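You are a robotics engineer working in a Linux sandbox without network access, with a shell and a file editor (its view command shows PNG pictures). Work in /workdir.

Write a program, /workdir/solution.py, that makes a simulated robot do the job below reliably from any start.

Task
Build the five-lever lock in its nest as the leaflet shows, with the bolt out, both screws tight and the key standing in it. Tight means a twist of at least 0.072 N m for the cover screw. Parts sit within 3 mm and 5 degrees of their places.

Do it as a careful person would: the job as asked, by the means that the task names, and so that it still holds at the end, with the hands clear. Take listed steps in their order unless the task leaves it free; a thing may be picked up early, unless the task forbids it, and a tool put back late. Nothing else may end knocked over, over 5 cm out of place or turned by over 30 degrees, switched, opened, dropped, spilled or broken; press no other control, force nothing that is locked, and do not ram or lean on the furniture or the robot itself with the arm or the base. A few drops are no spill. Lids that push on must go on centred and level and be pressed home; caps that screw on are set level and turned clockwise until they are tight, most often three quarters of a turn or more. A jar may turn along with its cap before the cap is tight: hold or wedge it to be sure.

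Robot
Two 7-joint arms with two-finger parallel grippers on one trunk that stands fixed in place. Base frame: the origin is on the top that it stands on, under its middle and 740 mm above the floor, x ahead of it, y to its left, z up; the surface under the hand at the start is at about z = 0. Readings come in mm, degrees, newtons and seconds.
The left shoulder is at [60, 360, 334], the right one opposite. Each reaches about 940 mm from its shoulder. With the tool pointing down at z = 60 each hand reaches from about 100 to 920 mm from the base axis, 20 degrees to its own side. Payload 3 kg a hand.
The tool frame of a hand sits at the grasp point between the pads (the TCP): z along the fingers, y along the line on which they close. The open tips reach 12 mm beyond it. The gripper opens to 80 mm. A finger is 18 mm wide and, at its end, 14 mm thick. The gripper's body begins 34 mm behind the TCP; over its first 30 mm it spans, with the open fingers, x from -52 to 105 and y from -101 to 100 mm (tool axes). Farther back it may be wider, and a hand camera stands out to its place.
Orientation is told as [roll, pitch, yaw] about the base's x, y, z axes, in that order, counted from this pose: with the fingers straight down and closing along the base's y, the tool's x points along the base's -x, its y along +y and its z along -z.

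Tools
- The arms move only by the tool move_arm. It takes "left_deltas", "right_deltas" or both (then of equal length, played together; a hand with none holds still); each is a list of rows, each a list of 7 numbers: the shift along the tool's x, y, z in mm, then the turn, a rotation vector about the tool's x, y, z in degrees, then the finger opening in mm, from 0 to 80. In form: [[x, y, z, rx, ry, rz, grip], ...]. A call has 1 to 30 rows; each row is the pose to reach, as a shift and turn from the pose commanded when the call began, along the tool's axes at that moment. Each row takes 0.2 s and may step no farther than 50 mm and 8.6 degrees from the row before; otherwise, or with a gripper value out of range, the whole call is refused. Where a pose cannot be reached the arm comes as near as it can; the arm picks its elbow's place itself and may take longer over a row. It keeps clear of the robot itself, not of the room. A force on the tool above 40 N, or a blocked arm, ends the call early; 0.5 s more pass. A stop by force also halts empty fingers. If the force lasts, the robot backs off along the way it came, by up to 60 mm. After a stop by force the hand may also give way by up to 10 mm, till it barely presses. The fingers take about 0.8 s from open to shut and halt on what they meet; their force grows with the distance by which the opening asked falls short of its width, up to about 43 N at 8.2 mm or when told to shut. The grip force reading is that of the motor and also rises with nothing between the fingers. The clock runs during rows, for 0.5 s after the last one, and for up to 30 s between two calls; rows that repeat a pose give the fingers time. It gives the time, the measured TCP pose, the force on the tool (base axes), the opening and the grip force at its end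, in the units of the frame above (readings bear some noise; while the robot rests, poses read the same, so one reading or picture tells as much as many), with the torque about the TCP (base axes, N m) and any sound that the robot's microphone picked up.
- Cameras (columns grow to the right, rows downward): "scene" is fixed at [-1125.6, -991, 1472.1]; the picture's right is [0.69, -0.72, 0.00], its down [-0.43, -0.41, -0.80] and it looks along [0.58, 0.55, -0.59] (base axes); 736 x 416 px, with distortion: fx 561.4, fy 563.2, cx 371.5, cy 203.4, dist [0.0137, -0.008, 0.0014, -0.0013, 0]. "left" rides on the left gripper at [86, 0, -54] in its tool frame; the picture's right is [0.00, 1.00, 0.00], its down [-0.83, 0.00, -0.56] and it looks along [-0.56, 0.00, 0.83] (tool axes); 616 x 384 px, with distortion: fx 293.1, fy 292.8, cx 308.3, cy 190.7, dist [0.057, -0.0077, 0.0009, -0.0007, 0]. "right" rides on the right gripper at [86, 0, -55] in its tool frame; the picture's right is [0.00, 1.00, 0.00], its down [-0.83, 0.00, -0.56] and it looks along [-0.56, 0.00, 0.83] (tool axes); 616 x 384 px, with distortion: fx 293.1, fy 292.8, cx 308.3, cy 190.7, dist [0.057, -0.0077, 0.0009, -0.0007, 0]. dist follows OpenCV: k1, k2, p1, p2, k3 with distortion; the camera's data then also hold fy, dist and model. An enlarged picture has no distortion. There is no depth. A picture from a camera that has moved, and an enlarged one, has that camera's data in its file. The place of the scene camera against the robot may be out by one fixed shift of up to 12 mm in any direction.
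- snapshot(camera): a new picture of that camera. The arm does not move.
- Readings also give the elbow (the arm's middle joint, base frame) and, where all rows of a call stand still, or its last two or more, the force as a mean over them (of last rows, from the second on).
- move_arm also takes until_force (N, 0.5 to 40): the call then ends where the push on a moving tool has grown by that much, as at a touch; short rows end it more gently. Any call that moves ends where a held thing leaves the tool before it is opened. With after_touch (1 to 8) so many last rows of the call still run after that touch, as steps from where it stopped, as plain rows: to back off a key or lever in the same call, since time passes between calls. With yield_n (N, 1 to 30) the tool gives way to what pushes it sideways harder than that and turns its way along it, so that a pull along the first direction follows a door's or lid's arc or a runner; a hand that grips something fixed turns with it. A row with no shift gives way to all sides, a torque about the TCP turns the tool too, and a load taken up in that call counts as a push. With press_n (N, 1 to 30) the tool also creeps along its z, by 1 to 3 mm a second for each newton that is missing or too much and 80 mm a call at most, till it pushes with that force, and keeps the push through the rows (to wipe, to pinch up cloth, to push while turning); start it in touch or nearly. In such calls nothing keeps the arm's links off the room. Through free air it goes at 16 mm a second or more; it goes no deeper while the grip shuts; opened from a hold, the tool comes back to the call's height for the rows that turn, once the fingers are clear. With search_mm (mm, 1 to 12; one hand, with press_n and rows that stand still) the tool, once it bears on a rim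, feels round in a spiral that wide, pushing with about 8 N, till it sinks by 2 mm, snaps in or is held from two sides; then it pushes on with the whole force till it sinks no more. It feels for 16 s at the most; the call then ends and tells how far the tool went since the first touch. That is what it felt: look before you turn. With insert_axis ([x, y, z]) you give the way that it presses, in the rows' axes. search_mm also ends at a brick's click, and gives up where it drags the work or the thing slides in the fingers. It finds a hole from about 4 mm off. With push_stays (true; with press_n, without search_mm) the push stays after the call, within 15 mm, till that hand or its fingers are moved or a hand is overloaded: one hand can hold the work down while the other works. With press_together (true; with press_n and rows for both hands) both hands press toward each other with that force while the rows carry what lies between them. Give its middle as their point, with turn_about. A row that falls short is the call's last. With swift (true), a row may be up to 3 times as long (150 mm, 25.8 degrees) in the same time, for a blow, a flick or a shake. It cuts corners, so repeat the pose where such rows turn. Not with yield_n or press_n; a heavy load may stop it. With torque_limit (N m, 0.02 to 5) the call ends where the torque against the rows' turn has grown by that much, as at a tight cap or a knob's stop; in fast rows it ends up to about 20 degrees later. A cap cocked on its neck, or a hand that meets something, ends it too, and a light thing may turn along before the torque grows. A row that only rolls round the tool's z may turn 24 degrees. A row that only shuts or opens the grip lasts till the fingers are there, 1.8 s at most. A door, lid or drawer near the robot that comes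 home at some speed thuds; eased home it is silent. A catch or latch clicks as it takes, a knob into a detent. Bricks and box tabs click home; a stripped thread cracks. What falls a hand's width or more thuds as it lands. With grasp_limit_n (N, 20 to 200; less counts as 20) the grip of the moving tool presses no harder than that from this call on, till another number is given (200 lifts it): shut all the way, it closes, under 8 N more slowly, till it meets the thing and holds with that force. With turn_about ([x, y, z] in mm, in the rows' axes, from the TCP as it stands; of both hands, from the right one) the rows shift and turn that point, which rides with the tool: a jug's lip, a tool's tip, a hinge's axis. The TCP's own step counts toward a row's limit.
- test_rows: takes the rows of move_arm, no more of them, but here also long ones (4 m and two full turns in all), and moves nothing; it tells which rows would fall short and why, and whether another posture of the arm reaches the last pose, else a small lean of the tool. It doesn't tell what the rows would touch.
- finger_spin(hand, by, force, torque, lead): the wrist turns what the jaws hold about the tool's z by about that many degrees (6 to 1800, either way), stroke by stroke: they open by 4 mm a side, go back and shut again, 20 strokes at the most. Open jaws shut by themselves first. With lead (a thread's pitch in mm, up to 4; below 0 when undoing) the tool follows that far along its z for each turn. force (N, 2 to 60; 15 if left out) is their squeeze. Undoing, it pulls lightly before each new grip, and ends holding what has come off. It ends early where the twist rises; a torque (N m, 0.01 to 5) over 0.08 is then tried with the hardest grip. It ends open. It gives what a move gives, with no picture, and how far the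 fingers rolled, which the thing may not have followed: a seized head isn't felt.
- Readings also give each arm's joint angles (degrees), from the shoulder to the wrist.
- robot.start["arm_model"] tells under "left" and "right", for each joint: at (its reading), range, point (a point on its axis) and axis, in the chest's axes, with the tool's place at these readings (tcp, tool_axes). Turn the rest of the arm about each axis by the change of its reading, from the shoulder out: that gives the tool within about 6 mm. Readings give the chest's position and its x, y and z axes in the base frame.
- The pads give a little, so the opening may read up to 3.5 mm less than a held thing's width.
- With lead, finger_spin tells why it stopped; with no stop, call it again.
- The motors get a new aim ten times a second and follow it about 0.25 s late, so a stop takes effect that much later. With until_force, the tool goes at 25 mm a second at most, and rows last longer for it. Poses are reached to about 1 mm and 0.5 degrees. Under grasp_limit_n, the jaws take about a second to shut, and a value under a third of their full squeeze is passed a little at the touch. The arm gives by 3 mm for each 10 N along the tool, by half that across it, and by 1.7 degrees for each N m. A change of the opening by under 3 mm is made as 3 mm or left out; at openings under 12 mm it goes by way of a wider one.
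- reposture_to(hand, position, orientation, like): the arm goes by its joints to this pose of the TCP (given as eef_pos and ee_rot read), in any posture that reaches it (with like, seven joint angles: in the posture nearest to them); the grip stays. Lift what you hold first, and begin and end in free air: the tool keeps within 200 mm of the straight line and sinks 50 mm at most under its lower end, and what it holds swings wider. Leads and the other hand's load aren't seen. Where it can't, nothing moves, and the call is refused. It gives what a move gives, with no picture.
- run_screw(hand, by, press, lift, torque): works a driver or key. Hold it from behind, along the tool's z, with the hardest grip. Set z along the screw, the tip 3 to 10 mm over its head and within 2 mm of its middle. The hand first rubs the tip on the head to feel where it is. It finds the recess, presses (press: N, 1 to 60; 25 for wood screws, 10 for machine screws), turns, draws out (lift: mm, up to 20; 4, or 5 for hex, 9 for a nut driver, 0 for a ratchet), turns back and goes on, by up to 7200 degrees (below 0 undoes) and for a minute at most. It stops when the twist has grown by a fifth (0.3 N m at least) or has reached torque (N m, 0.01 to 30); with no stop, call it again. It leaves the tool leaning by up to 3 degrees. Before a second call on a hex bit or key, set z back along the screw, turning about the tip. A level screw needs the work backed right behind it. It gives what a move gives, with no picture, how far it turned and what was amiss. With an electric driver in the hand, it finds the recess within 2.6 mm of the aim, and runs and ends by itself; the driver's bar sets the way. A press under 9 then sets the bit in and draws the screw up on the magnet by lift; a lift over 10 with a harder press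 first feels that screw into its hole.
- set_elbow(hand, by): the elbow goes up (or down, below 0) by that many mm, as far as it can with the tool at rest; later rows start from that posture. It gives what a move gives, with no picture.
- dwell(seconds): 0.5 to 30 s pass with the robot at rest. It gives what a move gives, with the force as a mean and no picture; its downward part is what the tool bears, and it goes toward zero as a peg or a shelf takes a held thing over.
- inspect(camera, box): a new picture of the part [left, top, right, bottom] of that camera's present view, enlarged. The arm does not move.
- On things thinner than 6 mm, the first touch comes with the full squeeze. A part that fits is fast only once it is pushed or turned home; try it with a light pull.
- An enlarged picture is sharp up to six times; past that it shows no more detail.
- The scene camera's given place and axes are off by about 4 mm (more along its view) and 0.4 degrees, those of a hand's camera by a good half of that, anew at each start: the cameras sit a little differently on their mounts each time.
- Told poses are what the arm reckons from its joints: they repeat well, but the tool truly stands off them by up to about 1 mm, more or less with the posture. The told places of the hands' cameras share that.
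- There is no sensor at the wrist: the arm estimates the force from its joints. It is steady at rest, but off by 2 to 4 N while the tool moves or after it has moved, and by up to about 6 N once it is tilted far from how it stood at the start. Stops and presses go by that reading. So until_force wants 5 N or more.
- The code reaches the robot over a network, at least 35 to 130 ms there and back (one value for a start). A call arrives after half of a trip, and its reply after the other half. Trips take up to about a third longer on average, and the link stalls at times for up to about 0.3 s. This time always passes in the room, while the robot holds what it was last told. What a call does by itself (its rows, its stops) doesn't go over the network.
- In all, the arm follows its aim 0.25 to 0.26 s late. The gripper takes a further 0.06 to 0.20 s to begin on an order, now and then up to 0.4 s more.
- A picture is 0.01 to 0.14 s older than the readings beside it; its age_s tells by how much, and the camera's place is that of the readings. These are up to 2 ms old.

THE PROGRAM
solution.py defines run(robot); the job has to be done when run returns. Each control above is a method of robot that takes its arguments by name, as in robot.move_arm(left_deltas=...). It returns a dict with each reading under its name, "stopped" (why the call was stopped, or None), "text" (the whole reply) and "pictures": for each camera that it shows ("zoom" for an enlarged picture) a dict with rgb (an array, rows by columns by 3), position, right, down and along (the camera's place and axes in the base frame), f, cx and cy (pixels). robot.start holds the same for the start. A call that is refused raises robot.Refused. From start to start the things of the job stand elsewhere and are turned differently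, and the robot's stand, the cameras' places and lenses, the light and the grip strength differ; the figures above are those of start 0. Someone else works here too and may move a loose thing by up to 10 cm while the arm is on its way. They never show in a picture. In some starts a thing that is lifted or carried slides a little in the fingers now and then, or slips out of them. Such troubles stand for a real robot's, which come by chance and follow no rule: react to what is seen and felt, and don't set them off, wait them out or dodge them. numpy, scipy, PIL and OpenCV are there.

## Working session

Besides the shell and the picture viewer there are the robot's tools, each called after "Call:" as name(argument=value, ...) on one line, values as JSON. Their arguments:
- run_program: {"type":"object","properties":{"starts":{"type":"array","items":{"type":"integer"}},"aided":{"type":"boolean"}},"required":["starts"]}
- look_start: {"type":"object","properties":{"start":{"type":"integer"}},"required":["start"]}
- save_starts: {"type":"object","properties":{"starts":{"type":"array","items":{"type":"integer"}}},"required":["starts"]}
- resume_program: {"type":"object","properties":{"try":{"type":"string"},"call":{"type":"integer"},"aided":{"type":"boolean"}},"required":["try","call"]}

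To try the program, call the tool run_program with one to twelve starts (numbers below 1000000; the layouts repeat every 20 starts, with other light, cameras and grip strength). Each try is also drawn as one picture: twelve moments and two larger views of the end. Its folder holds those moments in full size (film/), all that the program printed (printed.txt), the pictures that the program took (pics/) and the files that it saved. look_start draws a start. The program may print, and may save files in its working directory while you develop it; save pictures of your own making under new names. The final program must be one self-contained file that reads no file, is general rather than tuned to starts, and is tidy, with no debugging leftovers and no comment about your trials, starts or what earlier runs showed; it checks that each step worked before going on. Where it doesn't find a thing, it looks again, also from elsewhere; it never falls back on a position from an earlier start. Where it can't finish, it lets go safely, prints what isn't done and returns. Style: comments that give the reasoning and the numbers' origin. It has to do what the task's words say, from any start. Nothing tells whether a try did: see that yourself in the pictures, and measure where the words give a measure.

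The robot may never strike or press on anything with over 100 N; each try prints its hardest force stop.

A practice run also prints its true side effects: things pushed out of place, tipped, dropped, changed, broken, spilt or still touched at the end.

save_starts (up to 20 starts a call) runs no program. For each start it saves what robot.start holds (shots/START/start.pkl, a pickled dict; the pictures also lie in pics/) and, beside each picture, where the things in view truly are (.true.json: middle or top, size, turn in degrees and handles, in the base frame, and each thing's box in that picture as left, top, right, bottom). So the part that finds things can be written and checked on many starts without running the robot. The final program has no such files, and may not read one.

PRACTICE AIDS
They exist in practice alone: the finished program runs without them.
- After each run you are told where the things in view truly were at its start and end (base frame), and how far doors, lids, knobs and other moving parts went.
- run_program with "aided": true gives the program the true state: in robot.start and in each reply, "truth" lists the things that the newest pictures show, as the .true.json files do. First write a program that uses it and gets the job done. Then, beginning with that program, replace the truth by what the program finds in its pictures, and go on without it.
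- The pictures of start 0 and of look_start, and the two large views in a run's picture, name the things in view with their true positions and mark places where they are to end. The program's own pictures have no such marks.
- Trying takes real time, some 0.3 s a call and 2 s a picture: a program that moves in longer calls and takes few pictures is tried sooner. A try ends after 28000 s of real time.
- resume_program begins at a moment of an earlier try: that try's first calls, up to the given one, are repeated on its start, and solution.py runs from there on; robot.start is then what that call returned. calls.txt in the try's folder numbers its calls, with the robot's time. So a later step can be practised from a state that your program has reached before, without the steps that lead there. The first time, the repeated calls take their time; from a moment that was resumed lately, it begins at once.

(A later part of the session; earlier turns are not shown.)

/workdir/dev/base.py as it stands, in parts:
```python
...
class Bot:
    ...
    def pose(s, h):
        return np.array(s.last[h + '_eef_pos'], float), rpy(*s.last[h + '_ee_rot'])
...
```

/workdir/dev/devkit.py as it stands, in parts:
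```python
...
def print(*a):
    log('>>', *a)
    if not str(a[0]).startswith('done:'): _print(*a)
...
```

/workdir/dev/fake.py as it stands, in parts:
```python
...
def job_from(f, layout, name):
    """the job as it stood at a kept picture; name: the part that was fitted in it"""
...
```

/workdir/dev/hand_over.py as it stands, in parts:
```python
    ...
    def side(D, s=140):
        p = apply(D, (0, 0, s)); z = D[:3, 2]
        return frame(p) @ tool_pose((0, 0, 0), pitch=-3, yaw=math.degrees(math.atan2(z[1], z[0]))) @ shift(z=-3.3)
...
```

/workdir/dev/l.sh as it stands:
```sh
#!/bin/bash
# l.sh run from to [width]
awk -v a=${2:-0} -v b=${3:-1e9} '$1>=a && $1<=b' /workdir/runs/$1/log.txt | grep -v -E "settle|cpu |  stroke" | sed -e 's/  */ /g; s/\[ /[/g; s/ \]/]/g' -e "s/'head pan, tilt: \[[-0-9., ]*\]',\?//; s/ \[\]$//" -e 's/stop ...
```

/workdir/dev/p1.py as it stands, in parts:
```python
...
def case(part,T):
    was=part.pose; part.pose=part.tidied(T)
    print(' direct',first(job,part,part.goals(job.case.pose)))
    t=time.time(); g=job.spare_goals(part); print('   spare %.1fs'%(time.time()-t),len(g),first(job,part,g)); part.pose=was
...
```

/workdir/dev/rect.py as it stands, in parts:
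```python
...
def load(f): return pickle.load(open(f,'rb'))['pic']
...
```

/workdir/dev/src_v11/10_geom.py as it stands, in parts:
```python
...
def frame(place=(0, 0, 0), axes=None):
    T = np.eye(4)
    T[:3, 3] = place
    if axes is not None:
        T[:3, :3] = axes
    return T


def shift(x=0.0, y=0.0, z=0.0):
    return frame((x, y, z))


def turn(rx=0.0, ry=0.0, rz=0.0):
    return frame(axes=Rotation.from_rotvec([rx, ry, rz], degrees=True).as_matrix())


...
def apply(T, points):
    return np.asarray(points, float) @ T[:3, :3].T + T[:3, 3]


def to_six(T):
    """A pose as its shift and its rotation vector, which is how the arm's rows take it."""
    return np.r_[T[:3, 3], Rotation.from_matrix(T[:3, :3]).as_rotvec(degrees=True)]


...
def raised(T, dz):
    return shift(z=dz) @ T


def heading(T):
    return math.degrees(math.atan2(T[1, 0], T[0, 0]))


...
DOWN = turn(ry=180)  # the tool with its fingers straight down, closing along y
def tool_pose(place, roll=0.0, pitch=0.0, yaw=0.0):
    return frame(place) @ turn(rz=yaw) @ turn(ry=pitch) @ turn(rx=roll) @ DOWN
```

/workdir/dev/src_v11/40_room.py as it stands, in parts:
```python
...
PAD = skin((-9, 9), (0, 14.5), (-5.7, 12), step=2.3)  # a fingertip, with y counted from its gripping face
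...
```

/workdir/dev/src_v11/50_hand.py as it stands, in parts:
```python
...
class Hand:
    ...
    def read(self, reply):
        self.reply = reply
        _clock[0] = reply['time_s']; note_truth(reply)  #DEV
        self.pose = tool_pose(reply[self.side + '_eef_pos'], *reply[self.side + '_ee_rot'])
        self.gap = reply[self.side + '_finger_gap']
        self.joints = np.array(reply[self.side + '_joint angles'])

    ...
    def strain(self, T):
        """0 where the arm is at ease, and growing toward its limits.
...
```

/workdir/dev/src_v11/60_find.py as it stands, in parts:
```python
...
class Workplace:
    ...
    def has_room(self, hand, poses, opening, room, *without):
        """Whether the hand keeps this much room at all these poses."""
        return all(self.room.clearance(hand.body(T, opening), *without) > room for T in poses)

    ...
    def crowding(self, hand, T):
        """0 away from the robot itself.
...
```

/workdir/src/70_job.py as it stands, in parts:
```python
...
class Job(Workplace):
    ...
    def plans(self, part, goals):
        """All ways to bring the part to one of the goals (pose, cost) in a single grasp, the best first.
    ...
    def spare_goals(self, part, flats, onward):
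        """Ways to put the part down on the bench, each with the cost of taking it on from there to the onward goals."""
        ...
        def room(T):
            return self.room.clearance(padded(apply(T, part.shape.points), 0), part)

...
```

```bash
cd /workdir && dev/l.sh 070_start257 770 1500 150 | grep  "drag\|stereo\|>>\|slid\|!\|unwind" | head -60; grep -n "^class Screw" -A48 src/40_room.py; grep -n "def strain" -B22 -A16 src/50_hand.py
```

```text
 778.1 083_second_screw_stereo q 0.73 [189.93 -362.38 5.14 -83.75 40.29 105.16] flat
 778.1 drag second screw left [array([27. , 46.77, 0.])] from [192.8 -312.06 24.24] yaw 0 lean 46 80 1.5
 809.5 ! left [192.6 -312.1 23.8] miss [-0.2 -0.04 3.33] F [1.8, -1.2, 2.3] gap 79.6 0.1 q [51 64 26 74 20 66 55] ["TOUCH row 9
 816.8 slid left [219.7 -264.8 22.] miss [0.1 0.53 -0.3] F [0.8, -1.3, -1.4] gap 79.6 0.2 q [46 59 26 84 21 64 51]
 827.3 086_second_screw_stereo q 0.70 [190.62 -359.24 2.42 -85.67 38.2 107.71] flat
 827.3 drag second screw left [array([-20.5 , 35.51, 0.])] from [225.61 -332.68 14.68] yaw -30 lean 25 80 -1
 854.5 ! left [225.5 -332.7 15.1] miss [-0.11 -0.02 4.84] F [-0.2, -1.5, 0.3] gap 79.6 0.1 q [62 71 20 54 -2 76 43] ["TOUCH row 8
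 860.3 slid left [205.4 -297.2 16.7] miss [0.4 -0.01 0.6] F [2.5, -3.1, 0.6] gap 79.6 0.1 q [59 60 21 74 -2 66 43]
 874.7 089_second_screw_stereo q 0.74 [169.73 -333.21 1.37 -96.22 25.8 120.85] flat
 909.3 drag second screw right [array([27. , 46.77, 0.])] from [199.69 -291.15 22.8] yaw -30 lean 53 80 1.5
 935.2 ! right [200.2 -290.8 21.8] miss [0.03 0.74 2.68] F [1.3, 1.0, 0.6] gap 79.9 0.2 q [9 20 -4 164 38 51 -4] ["TOUCH row 9
 942.5 slid right [226.6 -244.2 19.8] miss [-0.6 -0.17 -0.5] F [-1.3, -1.0, -0.3] gap 79.9 0.1 q [12 21 1 159 43 52 0]
 953.9 092_second_screw_stereo q 0.72 [168.49 -333.38 -1.29 -96.11 25.87 120.8] flat
 981.2 drag second screw right [array([21., 0., 0.])] from [192.55 -287.33 22.81] yaw -22 lean 53 80 1.5
1015.5 ! right [250.5 -299.4 109.8] miss [1.74 -1.36 -3.4] F [0.9, 1.0, -0.3] gap 79.9 0.1 q [5 -3 -3 165 22 63 10]
1017.1 ! right [193.8 -287.7 70.9] miss [1.25 -0.37 27.51] F [1.5, 1.0, 0.8] gap 79.9 0.1 q [7 6 -1 168 27 58 3] ["right hand out of reach, approached
1017.1 >> the right arm was stopped on its way
1028.7 095_second_screw_stereo q 0.69 [168.54 -333.3 3.64 -96.09 25.9 120.76] flat
1058.0 drag second screw right [array([-14.72, 8.5 , 0.])] from [196.89 -299.42 14.81] yaw -8 lean 46 80 -1
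1122.0 ! right [197.8 -299.3 14.8] miss [0.5 -0.21 4.14] F [1.5, 1.4, -0.7] gap 79.9 0.2 q [12 18 1 166 21 42 -2] ["TOUCH row 8
1124.8 slid right [182.7 -291.2 16.1] miss [-0.38 -0.4 0.3] F [1.0, 0.3, 3.4] gap 79.9 0.0 q [13 17 3 168 24 41 -1]
1126.9 ! right [181.8 -291.1 35.2] miss [-1.28 -0.3 -9.1] F [0.5, 0.7, -0.7] gap 79.9 0.0 q [13 11 3 170 23 45 0] ["right hand out of reach, approache
1126.9 >> the right arm was stopped
1140.2 098_second_screw_stereo q 0.74 [162.05 -331.59 1.05 -99.3 21.54 124.76] flat
1168.7 drag second screw right [array([-9.53, 5.5 , 0.])] from [197.75 -293.66 14.81] yaw -15 lean 46 80 -1
1239.1 ! right [198.2 -293.1 15.1] miss [0.45 0.56 3.58] F [1.0, 1.3, 0.6] gap 79.9 0.2 q [8 18 3 167 28 42 -2] ["TOUCH row 9
1241.4 slid right [189. -287.7 15.7] miss [0.33 -0.1 -0.4] F [0.8, 0.7, 1.1] gap 79.9 0.1 q [9 17 4 168 30 41 -2]
1243.2 ! right [187.8 -287.6 35.5] miss [-0.87 0. -8.28] F [1.4, 0.1, -0.7] gap 79.9 0.1 q [9 11 4 170 28 45 0] ["right hand out of reach, approached 
1243.2 >> the right arm was stopped
1255.2 101_second_screw_stereo q 0.72 [160.61 -330.38 -0.07 -99.54 21.16 125.11] flat
1283.9 >> no hand can grasp the second screw
1343.7 104_second_screw_stereo q 0.73 [160.75 -330.32 4.42 -99.47 21.29 124.98] flat
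1372.5 >> no hand can grasp the second screw
1433.7 107_second_screw_stereo q 0.73 [160.7 -330.36 1.92 -99.46 21.29 124.99] flat
1462.1 >> no hand can grasp the second screw
174:class Screw(Part):
175-    """It is taken by the head with the tool leaning one way, and stands upright once the tool leans the other."""
176-    pitches = (50, 45, 40, -30, -25, 15, 0, 28, -15)
177-    squeeze = 20
178-    let_go = 0.1
179-    doubt = 0  # it is too small for that
180-    tip = 50
181-
182-    def __init__(self, name, boss):
183-        holds = [Hold((0, 0, 1.5), turn(rz=a)[:3, 1], 9.2, 4, 1.5) for a in (0, 90, 45, 135)]
184-        holds += [Hold((0, 0, 1.5), Y, 9.2, 4, 1.5, skew) for skew in (-22, 22)]
185-        # End to end, along a wall.  A leaning pad bears with its corner only, so then it has to be centred.
186-        holds += [Hold((0, y, -3.7), turn(ry=13)[:3, 2], 16.9, 4, 1.5, steepest=90 if abs(y) < 3 else 10)
187-                  for y in (0, -2, 2, -5.5, 5.5)]
188-        # Lying, it rests on its head's rim and its tip.  Its place here is only the start of the
189-        # thread: the tip 4 mm into the hole.
190-        super().__init__(name, SCREW, 0.7, [shift(z=4.5) @ turn(ry=77), shift(z=4.2) @ turn(ry=180)], holds,
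191-                         shift(*boss, RIM + 8), 6.5)
192-        self.hole = shift(*boss, RIM)
193-
194-    def likeness(self, view, T):
195-        return view.agreement(SCREW, T) + 2 * hue_match(view, SCREW, T)[0]
196-
197-    def fit(self, views, T, spread, screens):
198-        """By its edges, or by its hue and then only the nearest edges, whichever fits better."""
199-        fits = [super().fit(views, T, spread, screens)]
200-        if len(views) == 1:
201-            about = frame(apply(T, SCREW.ball[0]))
202-            turned = [about @ turn(rz=a + b) @ inv(about) @ T for a in (0, -5, 5, -10, 10) for b in (0, 180)]
203-            T = max((hue_match(views[0], SCREW, U, 3) for U in turned), key=lambda match: match[0])[1]
204-        fits.append(refine(views, SCREW, T, np.minimum(spread, (0.15, 0.15, 0.3, 3, 3, 1)), (0.5, 0.4, 0.3), screens,
205-                           frame(apply(T, SCREW.ball[0]))))
206-        for fit in fits:
207-            hue = np.mean([hue_match(view, SCREW, fit.pose)[0] for view in views])
208-            fit.edge, fit.hue = fit.quality, hue  #DEV
209-            fit.quality, fit.merit = max(fit.quality, (fit.quality + hue) / 2), (fit.merit + 4 * hue) / 3
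210-        return best(fits)
211-
212-    def goals(self, case):
213-        return [(case @ self.place @ turn(rz=a), 0) for a in range(0, 360, 30)]
214-
215-    def nearest_goal(self, goal, T):
216-        return goal @ turn(rz=heading(inv(goal) @ T))
217-
218-    def resting(self, case):
219-        return raised(case @ self.hole, 5)  # on the first turn of the thread
220-
221-    def tidied(self, T):
222-        x, y = -T[2, :2] if 15 < lean(T) < 165 else T[0, :2]
88-    # -- where it can go
89-
90-    def polar(self, T):
91-        """Bearing and distance from the shoulder, height, the wrist's roll (about joint 7), pitch and roll."""
92-        dx, dy = T[:2, 3] - self.shoulder[:2]
93-        bearing = math.degrees(math.atan2(dy, dx))
94-        yaw, pitch, roll = Rotation.from_matrix((T @ DOWN)[:3, :3]).as_euler('ZYX', degrees=True)
95-        twist = (self.sign * (yaw - bearing) + 225) % 360 - 225  # round the middle of that joint's range
96-        return np.array([bearing, math.hypot(dx, dy), T[2, 3], twist, pitch, roll])
97-
98-    def from_polar(self, v):
99-        bearing, distance, z, twist, pitch, roll = v
100-        x, y = self.shoulder[:2] + distance * turn(rz=bearing)[:2, 0]
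101-        return tool_pose((x, y, z), roll, pitch, bearing + self.sign * twist)
102-
103-    def wrist(self, T):
104-        """The wrist's middle: 207 mm behind the TCP, and 88 mm aside toward the shoulder."""
105-        behind = apply(T, (0, 0, -207))
106-        aside = (self.shoulder - behind) * (1, 1, 0)
107-        aside -= T[:3, 2] * (aside @ T[:3, 2])
108-        return behind + 88 * aside / np.linalg.norm(aside)
109-
110:    def strain(self, T):
111-        """0 where the arm is at ease, and growing toward its limits.
112-
113-        The elbow's range keeps the wrist 205 to 719 mm from the shoulder; joint 7 ends at -209 and 119 degrees.
114-        """
115-        span, twist = np.linalg.norm(self.wrist(T) - self.shoulder), self.polar(T)[3]
116-        if not (200 < span < 715 and -212 < twist < 122):
117-            return math.inf
118-        return max(0, 260 - span, span - 655) / 15 + max(0, abs(twist + 45) - 125) / 12
119-
120-    def body(self, T, opening, loaded=True):
121-        """Padded points on the hand, its wrist and its load, with the tool at T."""
122-        points = [moved(T, hand_skin(round(opening))), padded([self.wrist(T)], 58)]
123-        if self.part and loaded:
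124-            points.append(padded(apply(T @ self.held, self.part.shape.points[::3]), 0))
125-        return np.concatenate(points)
126-
```

```bash
cd /workdir && for r in $(ls -d runs/0[4-7]*_start* | awk -F start '$2%20==17'); do echo $r; grep "second.screw\|screw_2\|screw 2" $r/log.txt | grep "plan\|drag\|stereo\|>>" | sed 's/  */ /g' | cut -c1-150 | awk '!s[$2 $3 $4 $5 $6 $7 $8 $9 $10 $11 $12 $13]++' | head -9; done 2>/dev/null | tail -60; cat dev/d7.py | head -30
```

```text
 378.4 plan screw 2 left hold (0, 0, 1.5) pitch -15 yaw -168 -> 150 lean 15 cost 19.5 room 2.1 2.4 [ 306.71 -268.1 4.5 -96.17 25.77 120.91]
 427.4 070_screw_2_stereo q 0.67 [ 181.27 -363.13 3.15 -101.64 18.02 127.82] flat
 427.4 plan screw 2 left hold (0, 0, 1.5) pitch -15 yaw -178 -> 150 lean 15 cost 20.0 room 1.7 2.4 [ 306.71 -268.1 4.5 -96.17 25.77 120.91]
 475.5 >> no hand can grasp the screw 2
 505.2 073_screw_2_stereo q 0.69 [ 182.23 -364.67 4.33 -101.81 17.84 127.95] flat
 583.3 076_screw_2_stereo q 0.69 [ 182.23 -364.78 4.65 -101.58 18.16 127.68] flat
 649.2 079_screw_2_stereo q 0.67 [ 182.13 -364.92 2.16 -101.54 18.18 127.67] flat
 713.4 082_screw_2_stereo q 0.68 [ 182.41 -364.88 3.5 -101.69 18.01 127.81] flat
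runs/059_start17
runs/060_start17
runs/061_start177
 117.8 plan screw 2 left hold (0, 0, 1.5) pitch -15 yaw 170 -> 150 lean 15 cost 13.2 room 2.0 2.4 [ 306.71 -268.1 4.5 -96.17 25.77 120.91]
 117.8 plan screw 2 left hold (0, 0, 1.5) pitch -15 yaw -168 -> 150 lean 15 cost 19.6 room 2.0 2.4 [ 306.71 -268.1 4.5 -96.17 25.77 120.91]
 157.0 drag screw 2 right [ 0. 36. 0.] from [ 181.31 -320.06 23.38] yaw 7 lean 53 80
 181.1 023_screw_2_stereo q 0.66 [ 182.53 -362.65 2.62 -101.95 17.58 128.18] flat
 181.1 plan screw 2 left hold (0, 0, 1.5) pitch -15 yaw -178 -> -30 lean 15 cost 20.9 room 1.6 2.4 [ 313.29 -271.9 4.5 20.13 75.12 -25.31]
 197.5 drag screw 2 left [27. 46.77 0. ] from [ 207.67 -317.86 23.5 ] yaw -30 lean 32 80
 241.9 026_screw_2_stereo q 0.71 [ 183.96 -353.43 3.76 -96.01 26.05 120.61] flat
 241.9 plan screw 2 left hold (0, 0, 1.5) pitch -15 yaw 172 -> 150 lean 15 cost 19.6 room 1.9 2.4 [ 306.71 -268.1 4.5 -96.17 25.77 120.91]
 241.9 drag screw 2 left [46.77 27. 0. ] from [ 187.01 -307.69 23.76] yaw 0 lean 46 80
runs/062_start177
 118.1 plan screw 2 left hold (0, 0, 1.5) pitch -15 yaw 170 -> 150 lean 15 cost 13.1 room 2.0 2.4 [ 306.71 -268.1 4.5 -96.17 25.77 120.91]
 118.1 plan screw 2 left hold (0, 0, 1.5) pitch -15 yaw -168 -> 150 lean 15 cost 19.5 room 2.0 2.4 [ 306.71 -268.1 4.5 -96.17 25.77 120.91]
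 118.1 drag screw 2 left [array([27. , 46.77, 0. ])] from [ 207.72 -321.63 23.99] yaw -30 lean 32 80 1.5
 165.7 023_screw_2_stereo q 0.70 [ 183.66 -354.99 3.84 -97.85 23.54 122.97] flat
 165.7 plan screw 2 left hold (0, 0, 1.5) pitch -15 yaw 175 -> 150 lean 15 cost 19.5 room 2.0 2.4 [ 306.71 -268.1 4.5 -96.17 25.77 120.91]
 165.7 drag screw 2 left [array([46.77, 27. , 0. ])] from [ 186.74 -304.23 23.79] yaw 0 lean 46 80 1.5
 214.9 026_screw_2_stereo q 0.70 [ 185.38 -354.05 3.44 -95.43 26.86 119.84] flat
 214.9 plan screw 2 left hold (0, 0, 1.5) pitch -15 yaw 171 -> 150 lean 15 cost 19.7 room 1.8 2.4 [ 306.71 -268.1 4.5 -96.17 25.77 120.91]
 214.9 drag screw 2 left [array([46.77, 27. , 0. ])] from [ 188.43 -308.26 23.64] yaw 0 lean 46 80 1.5
runs/063_start177
 136.8 plan screw 2 left hold (0, 0, 1.5) pitch -15 yaw 171 -> 150 lean 15 cost 13.1 room 2.1 2.4 [ 306.71 -268.1 4.5 -96.17 25.77 120.91]
 136.8 plan screw 2 left hold (0, 0, 1.5) pitch -15 yaw -167 -> 150 lean 15 cost 19.5 room 2.1 2.4 [ 306.71 -268.1 4.5 -96.17 25.77 120.91]
 136.8 drag screw 2 left [array([27. , 46.77, 0. ])] from [ 207.44 -321.67 24. ] yaw -30 lean 32 80 1.5
 191.6 023_screw_2_stereo q 0.70 [ 183.57 -354.81 4.31 -98.46 22.69 123.74] flat
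 191.6 plan screw 2 left hold (0, 0, 1.5) pitch -15 yaw 176 -> 150 lean 15 cost 19.3 room 2.1 2.4 [ 306.71 -268.1 4.5 -96.17 25.77 120.91]
 191.6 drag screw 2 left [array([46.77, 27. , 0. ])] from [ 186.66 -304.1 23.95] yaw 0 lean 46 80 1.5
 244.5 026_screw_2_stereo q 0.69 [ 185.51 -353.22 3.85 -95.61 26.55 120.16] flat
 244.5 drag screw 2 left [array([46.77, 27. , 0. ])] from [ 188.56 -307.49 23.79] yaw 0 lean 46 80 1.5
 293.6 029_screw_2_stereo q 0.74 [ 186.7 -351.73 3.77 -93.11 29.73 117. ] flat
runs/067_start237
 402.9 plan second screw left hold (0, 0, 1.5) pitch -15 yaw 171 -> 150 lean 15 cost 13.0 room 2.1 2.4 [ 306.71 -268.1 4.5 -96.17 25.77 120.91]
 402.9 plan second screw left hold (0, 0, 1.5) pitch -15 yaw -167 -> 172 lean 15 cost 19.4 room 2.1 2.4 [ 306.71 -268.1 4.5 -96.17 25.77 120.91]
 450.2 drag second screw right [array([ 0., 36., 0.])] from [ 180.02 -318.36 23.55] yaw 7 lean 53 80 1.5
 483.1 071_second_screw_stereo q 0.69 [ 181.25 -355.16 0.36 -105.99 11.06 133.33] flat
 483.1 plan second screw left hold (0, 0, 1.5) pitch -15 yaw 168 -> -30 lean 15 cost 14.1 room 1.4 2.4 [ 313.29 -271.9 4.5 20.13 75.12 -25.31]
 501.3 plan second screw left hold (0, 0, 1.5) pitch -15 yaw -170 -> -8 lean 15 cost 20.5 room 1.4 2.4 [ 313.29 -271.9 4.5 20.13 75.12 -25.31]
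 501.3 drag second screw left [array([27. , 46.77, 0. ])] from [ 195.78 -305.65 23.39] yaw -15 lean 39 80 1.5
 555.5 074_second_screw_stereo q 0.71 [ 184.35 -353.04 4.74 -98.23 23.02 123.44] flat
 555.5 plan second screw left hold (0, 0, 1.5) pitch -15 yaw 176 -> 172 lean 15 cost 19.0 room 2.3 2.4 [ 306.71 -268.1 4.5 -96.17 25.77 120.91]
runs/070_start257
 456.0 plan second screw left hold (0, 0, 1.5) pitch -15 yaw 175 -> -30 lean 15 cost 13.6 room 2.0 2.4 [ 313.29 -271.9 4.5 20.13 75.12 -25.31]
 476.7 plan second screw left hold (0, 0, 1.5) pitch -15 yaw -163 -> -8 lean 15 cost 19.9 room 2.0 2.4 [ 313.29 -271.9 4.5 20.13 75.12 -25.31]
 476.7 drag second screw right [array([ 0., 54., 0.])] from [ 181. -320.32 23.42] yaw 7 lean 53 80 1.5
 533.1 071_second_screw_stereo q 0.70 [ 181.36 -363.51 1.35 -100.76 19.37 126.66] flat
 533.1 plan second screw left hold (0, 0, 1.5) pitch -15 yaw -180 -> -8 lean 15 cost 21.3 room 1.4 2.4 [ 313.29 -271.9 4.5 20.13 75.12 -25.31]
 551.0 drag second screw left [array([46.77, 27. , 0. ])] from [ 206.5 -318.56 23.35] yaw -30 lean 32 80 1.5
 604.5 074_second_screw_stereo q 0.70 [ 183.08 -359.51 4.31 -94.15 28.44 118.29] flat
 604.5 plan second screw left hold (0, 0, 1.5) pitch -15 yaw 168 -> 172 lean 15 cost 20.1 room 2.1 2.4 [ 306.71 -268.1 4.5 -96.17 25.77 120.91]
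 604.5 drag second screw left [array([27. , 46.77, 0. ])] from [ 197.47 -310.77 24.13] yaw -15 lean 39 80 1.5
ONLY=['curtain','cover','key']
Key.goals=lambda self,case:[(case @ self.place @ turn(rz=5 if case[1,3]>0 else -5),0)]
_put_in=Job.put_in; _once=[]
def _p(self,part,plan):
    if part is self.key and not _once:
        _once.append(1); raise Trouble('practice: back to the block')
    return _put_in(self,part,plan)
Job.put_in=_p
```

```bash
cd /workdir && python3 - <<'E'
import json,glob,re,numpy as np
# where the screws lie at the start, against the arms' feet
for d in sorted(glob.glob('shots/*'),key=lambda d:int(d.split('/')[1])):
    S=set()
    for f in glob.glob(d+'/**/*.true.json',recursive=True):
        T=json.load(open(f))
        T=T if isinstance(T,list) else T.get('things',T)
        for t in T:
            if any(w in t['name'] for w in ('screw','curtain','deadbolt','lock cover')) and 'driver' not in t['name']:
                m=t.get('middle') or t.get('top'); r=min(np.hypot(m[0]-50,m[1]-s*360) for s in (1,-1))
                if r<200: S.add((t['name'],round(m[0]),round(m[1]),round(r)))
    if S: print(d,S)
E
ls shots | tr '\n' ' '
```

```text
0 1 10 11 12 13 14 15 16 17 18 19 2 3 4 5 6 7 8 9 Traceback (most recent call last):
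  File "<stdin>", line 10, in <module>
  File "<stdin>", line 10, in <genexpr>
TypeError: 'NoneType' object is not subscriptable
```

```bash
cd /workdir && ls dev/*.py | tr '\n' ' '; grep -l "cost_from\|\.plans(" dev/*.py; sed -n 55,87p src/50_hand.py; sed -n 221,229p src/40_room.py; grep -n "ARM_FOOT\|^MAST" -A2 src/20_shapes.py; grep "survey\|case \|_leaflet\|_carton" runs/070_start257/log.txt | head -8 | cut -c1-160
```

```text
dev/at.py dev/ba.py dev/ba2.py dev/ba3.py dev/ba_case.py dev/base.py dev/c1.py dev/c2.py dev/c3.py dev/d1.py dev/d2.py dev/d3.py dev/d4.py dev/d5.py dev/d6.py dev/d7.py dev/devkit.py dev/ds.py dev/e1.py dev/e10.py dev/e11.py dev/e12.py dev/e13.py dev/e14.py dev/e2.py dev/e3.py dev/e4.py dev/e5.py dev/e6.py dev/e7.py dev/e8.py dev/e9.py dev/ed.py dev/f1.py dev/f2.py dev/f3.py dev/fake.py dev/final_v1.py dev/fitp.py dev/h1.py dev/hand_over.py dev/heads.py dev/lib.py dev/lint.py dev/mont.py dev/p1.py dev/p10.py dev/p11.py dev/p12.py dev/p2.py dev/p3.py dev/p4.py dev/p5.py dev/p6.py dev/p7.py dev/p8.py dev/p9.py dev/q1.py dev/q2.py dev/q2a.py dev/rect.py dev/t1.py dev/t2.py dev/t3.py dev/t4.py dev/t5.py dev/t6.py dev/t7.py dev/t8.py dev/t9.py dev/v.py dev/vis.py dev/w1.py dev/w2.py dev/x1.py dev/x1a.py dev/x2.py dev/x3.py dev/x4.py dev/xlib.py dev/final_v1.py
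dev/p1.py
dev/p11.py
dev/p3.py
dev/p5.py
dev/p8.py
dev/p9.py
    """An arm with its gripper and its camera."""

    def __init__(self, robot, side):
        self.robot, self.side = robot, side
        self.sign = 1 if side == 'left' else -1
        self.read(robot.start)
        self.arm = Arm(robot.start, side, self.pose)
        self.shoulder = self.arm.points[1]
        self.aim = self.pose  # the commanded pose, which rows count from
        self.opening = 80.0
        self.halted = False  # whether its last move fell short
        self.part = self.held = None  # what it holds, and that part's pose in the tool's frame
        self.took = self.grip_width = None  # the tool's pose and the jaws' opening when it took that
        picture = robot.start['pictures'][side]
        self.mount = self.told_mount = inv(self.pose) @ told_camera(picture)  # the camera in the tool's frame
        self.focal, self.centre = picture['f'], np.array([picture['cx'], picture['cy']])
        self.picture_size = np.array(picture['rgb'].shape[1::-1])

    def call(self, control, **arguments):
        try:
            return getattr(self.robot, control)(**arguments)
        except self.robot.Refused as refusal:
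            raise Trouble('%s was refused: %s' % (control, refusal)) from refusal

    def read(self, reply):
        self.reply = reply
        _clock[0] = reply['time_s']; note_truth(reply)  #DEV
        self.pose = tool_pose(reply[self.side + '_eef_pos'], *reply[self.side + '_ee_rot'])
        self.gap = reply[self.side + '_finger_gap']
        self.joints = np.array(reply[self.side + '_joint angles'])

    def robot_time(self): return _clock[0]  #DEV

    def tidied(self, T):
        x, y = -T[2, :2] if 15 < lean(T) < 165 else T[0, :2]
        return T @ turn(rz=math.degrees(math.atan2(y, x)))

    def is_home(self, case, T):
        x, y, z = (inv(case @ self.hole) @ T)[:3, 3]
        return np.hypot(x, y) < 1.8 and -1.5 < z < 8 and lean(T) < 10


341:ARM_FOOT, MAST = post_shape((106, 15), (92, 30), (82, 140), (65, 400)), post_shape((46, 40), (22, 300))
342-BOLT, BOLT_HEAD, CURTAIN = bolt_shape(), bolt_head_shape(), curtain_shape()
343-COVER, SHUT_CASE = cover_shape(Shape(1.0)), shut_case_shape()
   9.8   survey leaflet [593.76 119.3    1.28  -0.07   1.44  -8.47] merit 1.61 q 1.00
   9.8   survey carton [ 648.44 -489.94   -0.23    0.56    0.14  -94.31] merit 1.45 q 0.86
   9.8   survey nest [302.76 -53.48   0.15   0.3   -0.3   90.19] merit 1.47 q 0.74
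   9.8    001_case q 0.93 [302.63 -52.35  -0.57   0.13  -0.17 -89.87] 
   9.8   survey rack [307.69 202.07  -0.16  -0.17  -0.28 -89.99] merit 1.34 q 0.79
   9.8   survey red lever [332.36 142.    12.03   0.01   0.02   2.03] merit 1.53 q 0.90
   9.8   survey green lever [332.41 311.11  12.02   0.04   0.02  -2.97] merit 1.43 q 0.83
   9.8   survey white lever [332.38  84.55  12.03  -0.01   0.02   1.14] merit 1.54 q 0.90
```

```bash
cd /workdir && cat dev/fake.py | head -40; cat dev/p11.py | head -30; grep " survey" runs/070_start257/log.txt | cut -c1-110 | tail -12
```

```text
exec(open('/workdir/dev/lib.py').read())
class Fake:
    Refused=KeyError
    def __init__(s,n): s.start=loadp(f'/workdir/shots/{n}/start.pkl')
def job_of(n):
    job=Job(Fake(n)); screws=list(job.screws)
    extra=[dict(name='lock case',centre=(303,{15:98,17:-52}[n],0),yaw=-90)] if n in (15,17) else []
    for t in truth_of(n)+extra:
        c,a,name=np.array(t['centre'],float),t['yaw'],t['name']
        T=frame((c[0],c[1],0))@turn(rz=a)
        if name=='lock case':
            job.case.pose=job.nest.pose=T; job.room.corner=T@ROOM_CORNER; job.rack.pose=shift(3,255)@T; job.block.pose=shift(-40,-345)@T
        elif name=='deadbolt': job.bolt.pose=T
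        elif name.endswith('dot lever'): next(l for l in job.levers if l.colour==name.split('-')[0]).pose=T@shift(22.5,-5.5,12)
        elif 'curtain' in name: job.curtain.pose=T@shift(0,1.95)
        elif name=='lock cover': job.cover.pose=T
        elif name=='lever key': job.key.pose=T@shift(0,0,3)
        elif name=='cover screw' and screws:
            s=screws.pop(0); s.pose=frame((c[0],c[1],c[2]-4))@turn(rz=a+180)@shift(3.5)@s.rests[0]
        elif name=='leaflet': job.leaflet.pose=T@turn(rz=90)
        elif name=='stock carton': job.carton.pose=T
        elif 'screwdriver' in name: job.driver.pose=T@turn(rz=180)@shift(-102)@job.driver.rests[0]
    return job
def job_from(f, layout, name):
    """the job as it stood at a kept picture; name: the part that was fitted in it"""
    job=Job(Fake(layout)); v=loadv(f); left=list(v.scr)
    part=next(p for p in job.parts if p.name==name)
    for thing in job.room.things:
        if thing is part: thing.pose=v.poses[0][1]; continue
        i=next((i for i,(s,T) in enumerate(left) if s is thing.shape),None)
        if i is not None: thing.pose=left.pop(i)[1]
    job.room.corner=job.case.pose@ROOM_CORNER
    job.done={p for p in job.parts if p is not part and p.pose is not None and job.in_lock(p.pose)}
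    return job,part
exec(open('/workdir/dev/fake.py').read())
for f,L in (('057_start3/044_white_lever_stereo',3),('057_start4/069_white_lever_stereo',4),('057_start7/061_white_lever_stereo',7),('057_start7/075_white_lever_stereo',7),('057_start7/089_white_lever_stereo',7)):
    job,p=job_from('/workdir/runs/%s.pkl'%f,L,'white lever')
    print(f,to_six(inv(job.case.pose)@p.pose),[o.name for o in job.beneath(p)])
    t=time.time()
    for goals in (p.goals(job.case.pose),[(shift(330,-150)@turn(rz=a),0) for a in (0,90,180,270)]):
      for plan,G,P in itertools.islice(job.plans(p,goals),3):
        print('  ',plan.hand.side,plan.hold.point,plan.pitch,'%.1f'%plan.cost,np.round(job.opening_for(plan,p,G),1), job.in_lock(plan.goal))
    print('   %.1f s'%(time.time()-t))
    if len(sys.argv)>1:
        t=time.time(); print('   presses',len(job.presses(p)),'ways',[(a,round(np.linalg.norm(s))) for a,s in job.ways_out(p,[(shift(330,-150)@turn(rz=a),0) for a in (0,90,180,270)])][:12],'%.1f s'%(time.time()-t))
   9.8   survey nest [302.76 -53.48   0.15   0.3   -0.3   90.19] merit 1.47 q 0.74
   9.8   survey rack [307.69 202.07  -0.16  -0.17  -0.28 -89.99] merit 1.34 q 0.79
   9.8   survey red lever [332.36 142.    12.03   0.01   0.02   2.03] merit 1.53 q 0.90
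   9.8   survey green lever [332.41 311.11  12.02   0.04   0.02  -2.97] merit 1.43 q 0.83
   9.8   survey white lever [332.38  84.55  12.03  -0.01   0.02   1.14] merit 1.54 q 0.90
   9.8   survey blue lever [332.42 254.93  12.02   0.03   0.02  -0.9 ] merit 1.50 q 0.85
   9.8   survey black lever [332.37 199.42  12.02   0.02   0.01   2.98] merit 1.52 q 0.90
   9.8   survey cover [ 338.66 -337.      0.2     0.02   -0.02  -77.75] merit 1.57 q 0.93
   9.8   survey key block [ 264.   -396.14   -0.02    0.02   -0.05   90.43] merit 1.18 q 0.66
   9.8   survey screwdriver [ 445.74 -338.64    5.99  -61.31   70.54   64.6 ] merit 1.10 q 0.63
   9.8   survey bolt [ 96.65 -94.39  -0.04  -0.01  -0.03 158.63] merit 1.42 q 0.90
   9.8   survey curtain [404.7  -71.23  -0.     0.01   0.01 -91.57] merit 1.20 q 0.70
```

```bash
cd /workdir && cat > dev/p13.py <<'E'
exec(open('/workdir/dev/fake.py').read())
f=sorted(glob.glob('/workdir/runs/070_start257/07*_second_screw_stereo.pkl'))[0]
job,p=job_from(f,17,'second screw')
job.case.pose=job.case.pose if job.case.pose is not None else job.nest.pose
for t in job.room.things: print(t.name, None if t.pose is None else to_six(t.pose).round())
B=apply(job.block.pose,job.block.shape.points); print('block',B.min(0),B.max(0))
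P=apply(p.pose,p.shape.points); print('screw',P.min(0),P.max(0),p.pose[:3,3],p.pose[:3,2])
E
sed -i 's/job.room.corner=job.case.pose@ROOM_CORNER/job.case.pose=job.case.pose if job.case.pose is not None else next(T for s,T in left if s is SHUT_CASE); job.room.corner=job.case.pose@ROOM_CORNER/' dev/fake.py; python3 dev/p13.py; head -12 dev/lib.py
```

```text
leaflet [594. 119.   1.  -0.   1.  -8.]
carton [ 648. -490.   -0.    1.    0.  -94.]
mast [0. 0. 0. 0. 0. 0.]
arm [ 50. 360.   0.   0.   0.   0.]
arm [  50. -360.    0.    0.    0.    0.]
nest [302. -52.  -0.   0.  -0. -90.]
case [302. -52.  -0.   0.  -0. -90.]
rack [308. 202.  -0.  -0.  -0. -90.]
key block [ 264. -396.   -0.    0.   -0.   90.]
screwdriver [ 446. -339.    6.  -61.   71.   65.]
bolt None
red lever None
green lever None
white lever None
blue lever None
black lever None
curtain None
cover None
first screw [333. -99.  37.  -0.  -0. -90.]
second screw [ 181. -364.    1. -101.   19.  127.]
key [ 267. -424.    2.    1.   -2.  -90.]
block [ 245.08 -453.27    0.8 ] [ 282.93 -339.     27.02]
screw [ 176.13 -369.66   -3.41] [ 192.96 -358.17    6.47] [ 181.36 -363.51    1.35] [-0.9   0.36  0.22]
import sys,glob,pickle,os,time,json
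for f in sorted(glob.glob('/workdir/src/[1-7]*.py')): exec(compile(open(f).read(),f,'exec'))
_clock=[0]
def log(*a): print(*a)
def keep(*a): pass
def keep_all(*a): pass
def show(*a): pass
def note_truth(*a): pass
def keep_round(*a): pass
def mishap(h,p,o): return p,o
import types
SHAPES={k:v for k,v in [*globals().items(),*LEVERS.items()] if isinstance(v,Shape)}
```

```bash
cd /workdir && cat > dev/p13.py <<'E'
exec(open('/workdir/dev/fake.py').read())
f=sorted(glob.glob('/workdir/runs/070_start257/07*_second_screw_stereo.pkl'))[0]
job,p=job_from(f,17,'second screw')
p.pose=shift(1.5,-1.5,3)@p.pose
points,middle=apply(p.pose,p.shape.points),p.middle(); print(middle)
for back in (11,8.5):
  for angle in range(-60,150,15):
    way=turn(rz=angle)[:3,0]
    x,y,_=middle+(((points-middle)@way).min()-back)*way
    spot=np.array([x,y,1.0]); ok=[]
    for pitch in (18,25,32,39,43,46,50):
        tool=tool_pose((0,0,0),pitch=pitch); pad=apply(tool,PAD[PAD[:,1]==0]); tool=frame(-pad[pad[:,2]<pad[:,2].min()+0.1].mean(0))@tool
        for hand,yaw,aside in itertools.product(job.hands,np.arange(-120,120,5),(0,-7,7,-46,46,-51,51)):
            T=frame(spot)@turn(rz=yaw)@shift(0,aside)@tool
            c=hand.strain(T)+job.crowding(hand,T)
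            if c<10 and job.has_room(hand,[raised(T,1.2)],80 if abs(aside)>7 else 0,1): ok.append((round(c,1),hand.side[0],int(pitch),int(yaw),aside))
    print(back,angle,spot.round(),len(ok),sorted(ok)[:5])
E
time python3 dev/p13.py
```

```text
[ 186.39 -366.42    3.47]
11 -60 [ 177. -350.    1.] 34 [(0.0, 'l', 50, 0, 51), (np.float64(0.0), 'r', 50, -10, 51), (np.float64(0.1), 'r', 50, -5, 46), (np.float64(0.1), 'r', 50, -5, 51), (np.float64(0.1), 'r', 50, 0, 51)]
11 -45 [ 172. -352.    1.] 14 [(np.float64(0.0), 'l', 50, 0, 51), (np.float64(0.3), 'r', 50, -5, 51), (np.float64(0.4), 'r', 50, -5, 46), (np.float64(0.4), 'r', 50, 0, 51), (np.float64(1.0), 'l', 50, -5, 51)]
11 -30 [ 169. -357.    1.] 2 [(np.float64(0.6), 'r', 50, -5, 51), (np.float64(1.1), 'l', 50, -5, 51)]
11 -15 [ 167. -361.    1.] 0 []
11 0 [ 167. -366.    1.] 0 []
11 15 [ 168. -371.    1.] 0 []
11 30 [ 170. -376.    1.] 0 []
11 45 [ 174. -379.    1.] 0 []
11 60 [ 178. -381.    1.] 0 []
11 75 [ 182. -381.    1.] 0 []
11 90 [ 186. -382.    1.] 0 []
11 105 [ 191. -383.    1.] 0 []
11 120 [ 196. -382.    1.] 6 [(np.float64(3.6), 'l', 25, -35, 51), (np.float64(3.9), 'l', 18, -40, 51), (np.float64(4.3), 'l', 18, -45, 51), (np.float64(4.7), 'l', 18, -50, 51), (np.float64(4.7), 'l', 18, -45, 46)]
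11 135 [ 200. -380.    1.] 11 [(np.float64(3.0), 'l', 25, -30, 51), (np.float64(3.1), 'l', 18, -35, 51), (np.float64(3.5), 'l', 18, -40, 51), (np.float64(3.5), 'l', 25, -35, 51), (np.float64(3.7), 'l', 25, -35, 46)]
8.5 -60 [ 178. -352.    1.] 18 [(np.float64(0.0), 'r', 50, -5, 51), (np.float64(0.1), 'l', 50, 0, 51), (np.float64(0.1), 'r', 50, 0, 51), (np.float64(0.2), 'r', 50, 5, 51), (np.float64(0.4), 'l', 50, 5, 51)]
8.5 -45 [ 174. -354.    1.] 8 [(np.float64(0.1), 'l', 50, 0, 51), (np.float64(0.3), 'r', 50, -5, 51), (np.float64(0.3), 'r', 50, 0, 51), (np.float64(1.1), 'l', 50, -5, 51), (np.float64(1.9), 'l', 43, -15, 51)]
8.5 -30 [ 171. -358.    1.] 4 [(np.float64(0.4), 'r', 50, -5, 51), (np.float64(1.2), 'l', 50, -5, 51), (np.float64(1.4), 'r', 46, -15, 51), (np.float64(2.6), 'l', 46, -15, 51)]
8.5 -15 [ 170. -362.    1.] 0 []
8.5 0 [ 169. -366.    1.] 0 []
8.5 15 [ 170. -371.    1.] 0 []
8.5 30 [ 172. -375.    1.] 0 []
8.5 45 [ 176. -377.    1.] 0 []
8.5 60 [ 179. -379.    1.] 0 []
8.5 75 [ 183. -379.    1.] 0 []
8.5 90 [ 186. -380.    1.] 0 []
8.5 105 [ 190. -381.    1.] 0 []
8.5 120 [ 194. -380.    1.] 2 [(np.float64(3.4), 'l', 25, -35, 51), (np.float64(4.0), 'l', 25, -40, 51)]
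8.5 135 [ 198. -378.    1.] 6 [(np.float64(2.8), 'l', 25, -30, 51), (np.float64(3.4), 'l', 25, -35, 51), (np.float64(3.6), 'l', 25, -35, 46), (np.float64(3.9), 'l', 18, -40, 46), (np.float64(3.9), 'l', 25, -40, 51)]
real	0m26.037s
user	0m26.033s
sys	0m0.160s
```

```bash
cd /workdir && for r in 067_start237 063_start177 062_start177; do echo $r; dev/l.sh $r 0 1e9 175 | awk '/===== put in (second screw|screw 2)/{f=1} /done: put in the (second screw|screw 2)/{f=0} f' | grep "plan\|drag\|stereo\|>>\|grip short" | cut -c1-125 | awk '{k=$2 $3 $4 $5 $6 $7 $8 $9 $10 $11 $12 $13; if(k!=p)print; p=k}' | tail -13; done
```

```text
067_start237
1030.8 plan second screw left hold (0, 0, 1.5) pitch -25 yaw -141 -> -30 lean 25 cost 9.1 room 2.2 2.4 [313.29 -271.9 4.5 20.
1030.8 plan second screw left hold (0, 0, 1.5) pitch -30 yaw -163 -> -52 lean 30 cost 13.4 room 2.2 2.4 [313.29 -271.9 4.5 20
1030.8 plan second screw left hold (0, 0, 1.5) pitch -15 yaw -141 -> 150 lean 15 cost 13.6 room 2.2 2.4 [306.71 -268.1 4.5 -9
1030.8 plan second screw left hold (0, 0, 1.5) pitch -25 yaw -163 -> -52 lean 25 cost 15.5 room 2.2 2.4 [313.29 -271.9 4.5 20
1030.8 plan second screw left hold (0, 0, 1.5) pitch -15 yaw -163 -> 128 lean 15 cost 20.4 room 1.5 2.4 [306.71 -268.1 4.5 -9
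1030.8 drag second screw left [array([51.1, -29.5, 0.])] from [154.26 -229.67 14.81] yaw -8 lean 46 80 -1
1135.5 098_second_screw_stereo q 0.71 [205.21 -306.77 1.45 39.74 69.55 -49.96] flat
1135.5 plan second screw left hold (0, 0, -3.7) pitch -30 yaw -149 -> -120 lean 30 cost 16.1 room 0.9 1.9 [313.29 -271.9 4.5 
1169.2 100_second_screw_stereo q 0.82 [205.89 -308.05 4.85 40.09 69.54 -50.27] flat
1175.3 grip short 0.1 off [0.14 -0.62 -0.04] left [204.1 -304.2 15.5] miss [-0.19 0.61 0.28] F [1.2, -1.2, -0.7] gap 15.6 17.
1187.9 plan second screw right hold (0, 0, 1.5) pitch 50 yaw -30 -> 0 lean 27 cost 1.5 room 3.1 2.2 
1211.9 103_second_screw_stereo q 0.76 [313.3 -272.13 5.4 19.71 75.33 -24.73] flat
1218.3 grip short 0.3 off [0.23 0.15 -0.01] right [317.3 -274.2 16.1] miss [-0.05 0.2 -0.1] F [-2.6, -0.9, 0.8] gap 8.1 21.3 
063_start177
 406.2 plan screw 2 right hold (0, 0, 1.5) pitch 50 yaw 66 -> -30 lean 50 cost 10.8 room 2.3 2.4 [313.29 -271.9 4.5 20.13 75.
 432.7 037_screw_2_stereo q 0.74 [198.57 -295.1 4.21 -58.73 60.24 73.73] flat
 438.9 grip short 0.3 off [0.2 -0.46 -0.22] right [200.3 -290.9 15.8] miss [0.44 -0.15 0.21] F [-0.5, 3.1, -1.7] gap 8.3 21.8
 512.6 >> the screw 2 is not seen in the fingers
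 517.1 >> the right arm was stopped on its way
 550.5 050_screw_2_stereo q 0.74 [181.02 -39.87 5.75 -99.65 21.03 125.22] flat
 550.5 plan screw 2 left hold (0, 0, 1.5) pitch 50 yaw 134 -> 150 lean 27 cost 8.3 room 2.6 1.8 
 565.1 plan screw 2 left hold (0, 0, 1.5) pitch 15 yaw 156 -> -90 lean 15 cost 5.9 room 2.6 2.4 [190. 86.2 4.5 59.61 59.61 -7
 590.2 052_screw_2_stereo q 0.73 [180.34 -38.31 3.79 -100.03 20.47 125.71] flat
 596.3 grip short -0.2 off [-0.26 -0.42 0.21] left [178.8 -37.2 14.4] miss [-0.02 0.46 0.07] F [0.2, -1.3, 4.4] gap 8.1 19.9 
 610.9 plan screw 2 left hold (0, 0, 1.5) pitch 50 yaw -90 -> -90 lean 27 cost 2.6 room 2.0 2.2 
 619.3 055_screw_2_stereo q 0.85 [189.11 87.89 4.18 60.37 59.22 -75.81] flat
 625.3 grip short 0.2 off [0.1 0.07 -0.2] left [189.1 83.2 15.7] miss [0.07 -0.09 -0.07] F [-2.2, -0.4, 3.6] gap 8.1 21.8 q [
062_start177
 475.1 045_screw_2_stereo q 0.71 [213.12 -353.5 2.7 -91.67 31.45 115.23] flat
 475.1 plan screw 2 left hold (0, 0, 1.5) pitch -25 yaw 164 -> -30 lean 25 cost 18.5 room 1.6 2.4 [313.29 -271.9 4.5 20.13 75
 505.4 047_screw_2_stereo q 0.41 [211.91 -352.25 3.91 -91.71 31.42 115.27] flat
 505.4 >> the screw 2 is not where it was
 534.5 050_screw_2_stereo q 0.72 [213.28 -353.57 2.62 -92.08 30.93 115.78] flat
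 534.5 drag screw 2 right [array([0., 59., 0.])] from [261.36 -382.3 14.81] yaw 75 lean 46 80 -1
 575.6 053_screw_2_stereo q 0.74 [213.12 -305.43 2.43 -90.18 33.25 113.31] flat
 575.6 plan screw 2 right hold (0, 0, -3.7) pitch 50 yaw 50 -> 30 lean 50 cost 14.8 room 1.0 1.9 [308.1 -266.71 4.5 -78.46 45
 589.1 055_screw_2_stereo q 0.77 [212.68 -305.06 4.04 -90.47 33.02 113.55] flat
 595.2 grip short 0.7 off [0.19 -0.39 -1.23] right [217.8 -305.2 15.9] miss [0.83 0.38 -0.18] F [1.7, 3.7, 2.1] gap 14.9 19.4
 605.1 plan screw 2 right hold (0, 0, 1.5) pitch 50 yaw 120 -> 150 lean 28 cost 1.9 room 2.4 1.7 
 613.9 058_screw_2_stereo q 0.78 [307.59 -267.23 3.94 -78.1 45.7 98.1] flat
 620.1 grip short 0.6 off [0.57 0.03 -0.24] right [305.4 -263.4 16.] miss [0.06 -0.18 0.1] F [1.5, 1.5, -0.3] gap 7.9 23.2 q 
```

```bash
cd /workdir && cat > dev/p14.py <<'E'
exec(open('/workdir/dev/fake.py').read())
f=sorted(glob.glob('/workdir/runs/070_start257/07*_second_screw_stereo.pkl'))[0]
job,p=job_from(f,17,'second screw')
p.pose=shift(1.5,-1.5,3)@p.pose
goals=job.spare_goals(p,p.flats,p.goals(job.case.pose))
T0=p.pose
for dy in (45,30,15,0,-15):
    row=[]
    for dx in (-15,0,10,20,30):
        p.pose=shift(dx,dy)@T0
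        w=next(job.plans(p,goals),None)
        row.append('%4.1f %s%+3d y%+4d'%(w[0].cost,w[0].hand.side[0],w[0].pitch,heading(w[1]@DOWN)) if w else '       -       ')
    print('%+3d'%dy,' | '.join(row))
E
time python3 dev/p14.py
```

```text
+45        -        | 13.7 l-30 y-179 | 14.1 l-25 y-179 | 10.8 l-15 y+158 |  7.8 l-25 y+158
+30        -        | 19.7 l-15 y-179 | 12.0 l-15 y+158 | 11.3 l-15 y+158 |  8.7 l-25 y+158
+15        -        | 19.9 l-15 y-179 | 13.0 l-15 y+158 | 12.3 l-15 y+158 |  9.7 l-25 y+158
 +0        -        | 20.7 l-15 y-179 | 20.0 l-15 y-179 | 19.3 l-15 y-179 | 12.6 l-15 y+158
-15        -        | 21.6 l-15 y-179 | 20.9 l-15 y-179 | 20.2 l-15 y-179 | 22.9 l +0 y-179
real	0m8.703s
user	0m8.769s
sys	0m0.116s
```

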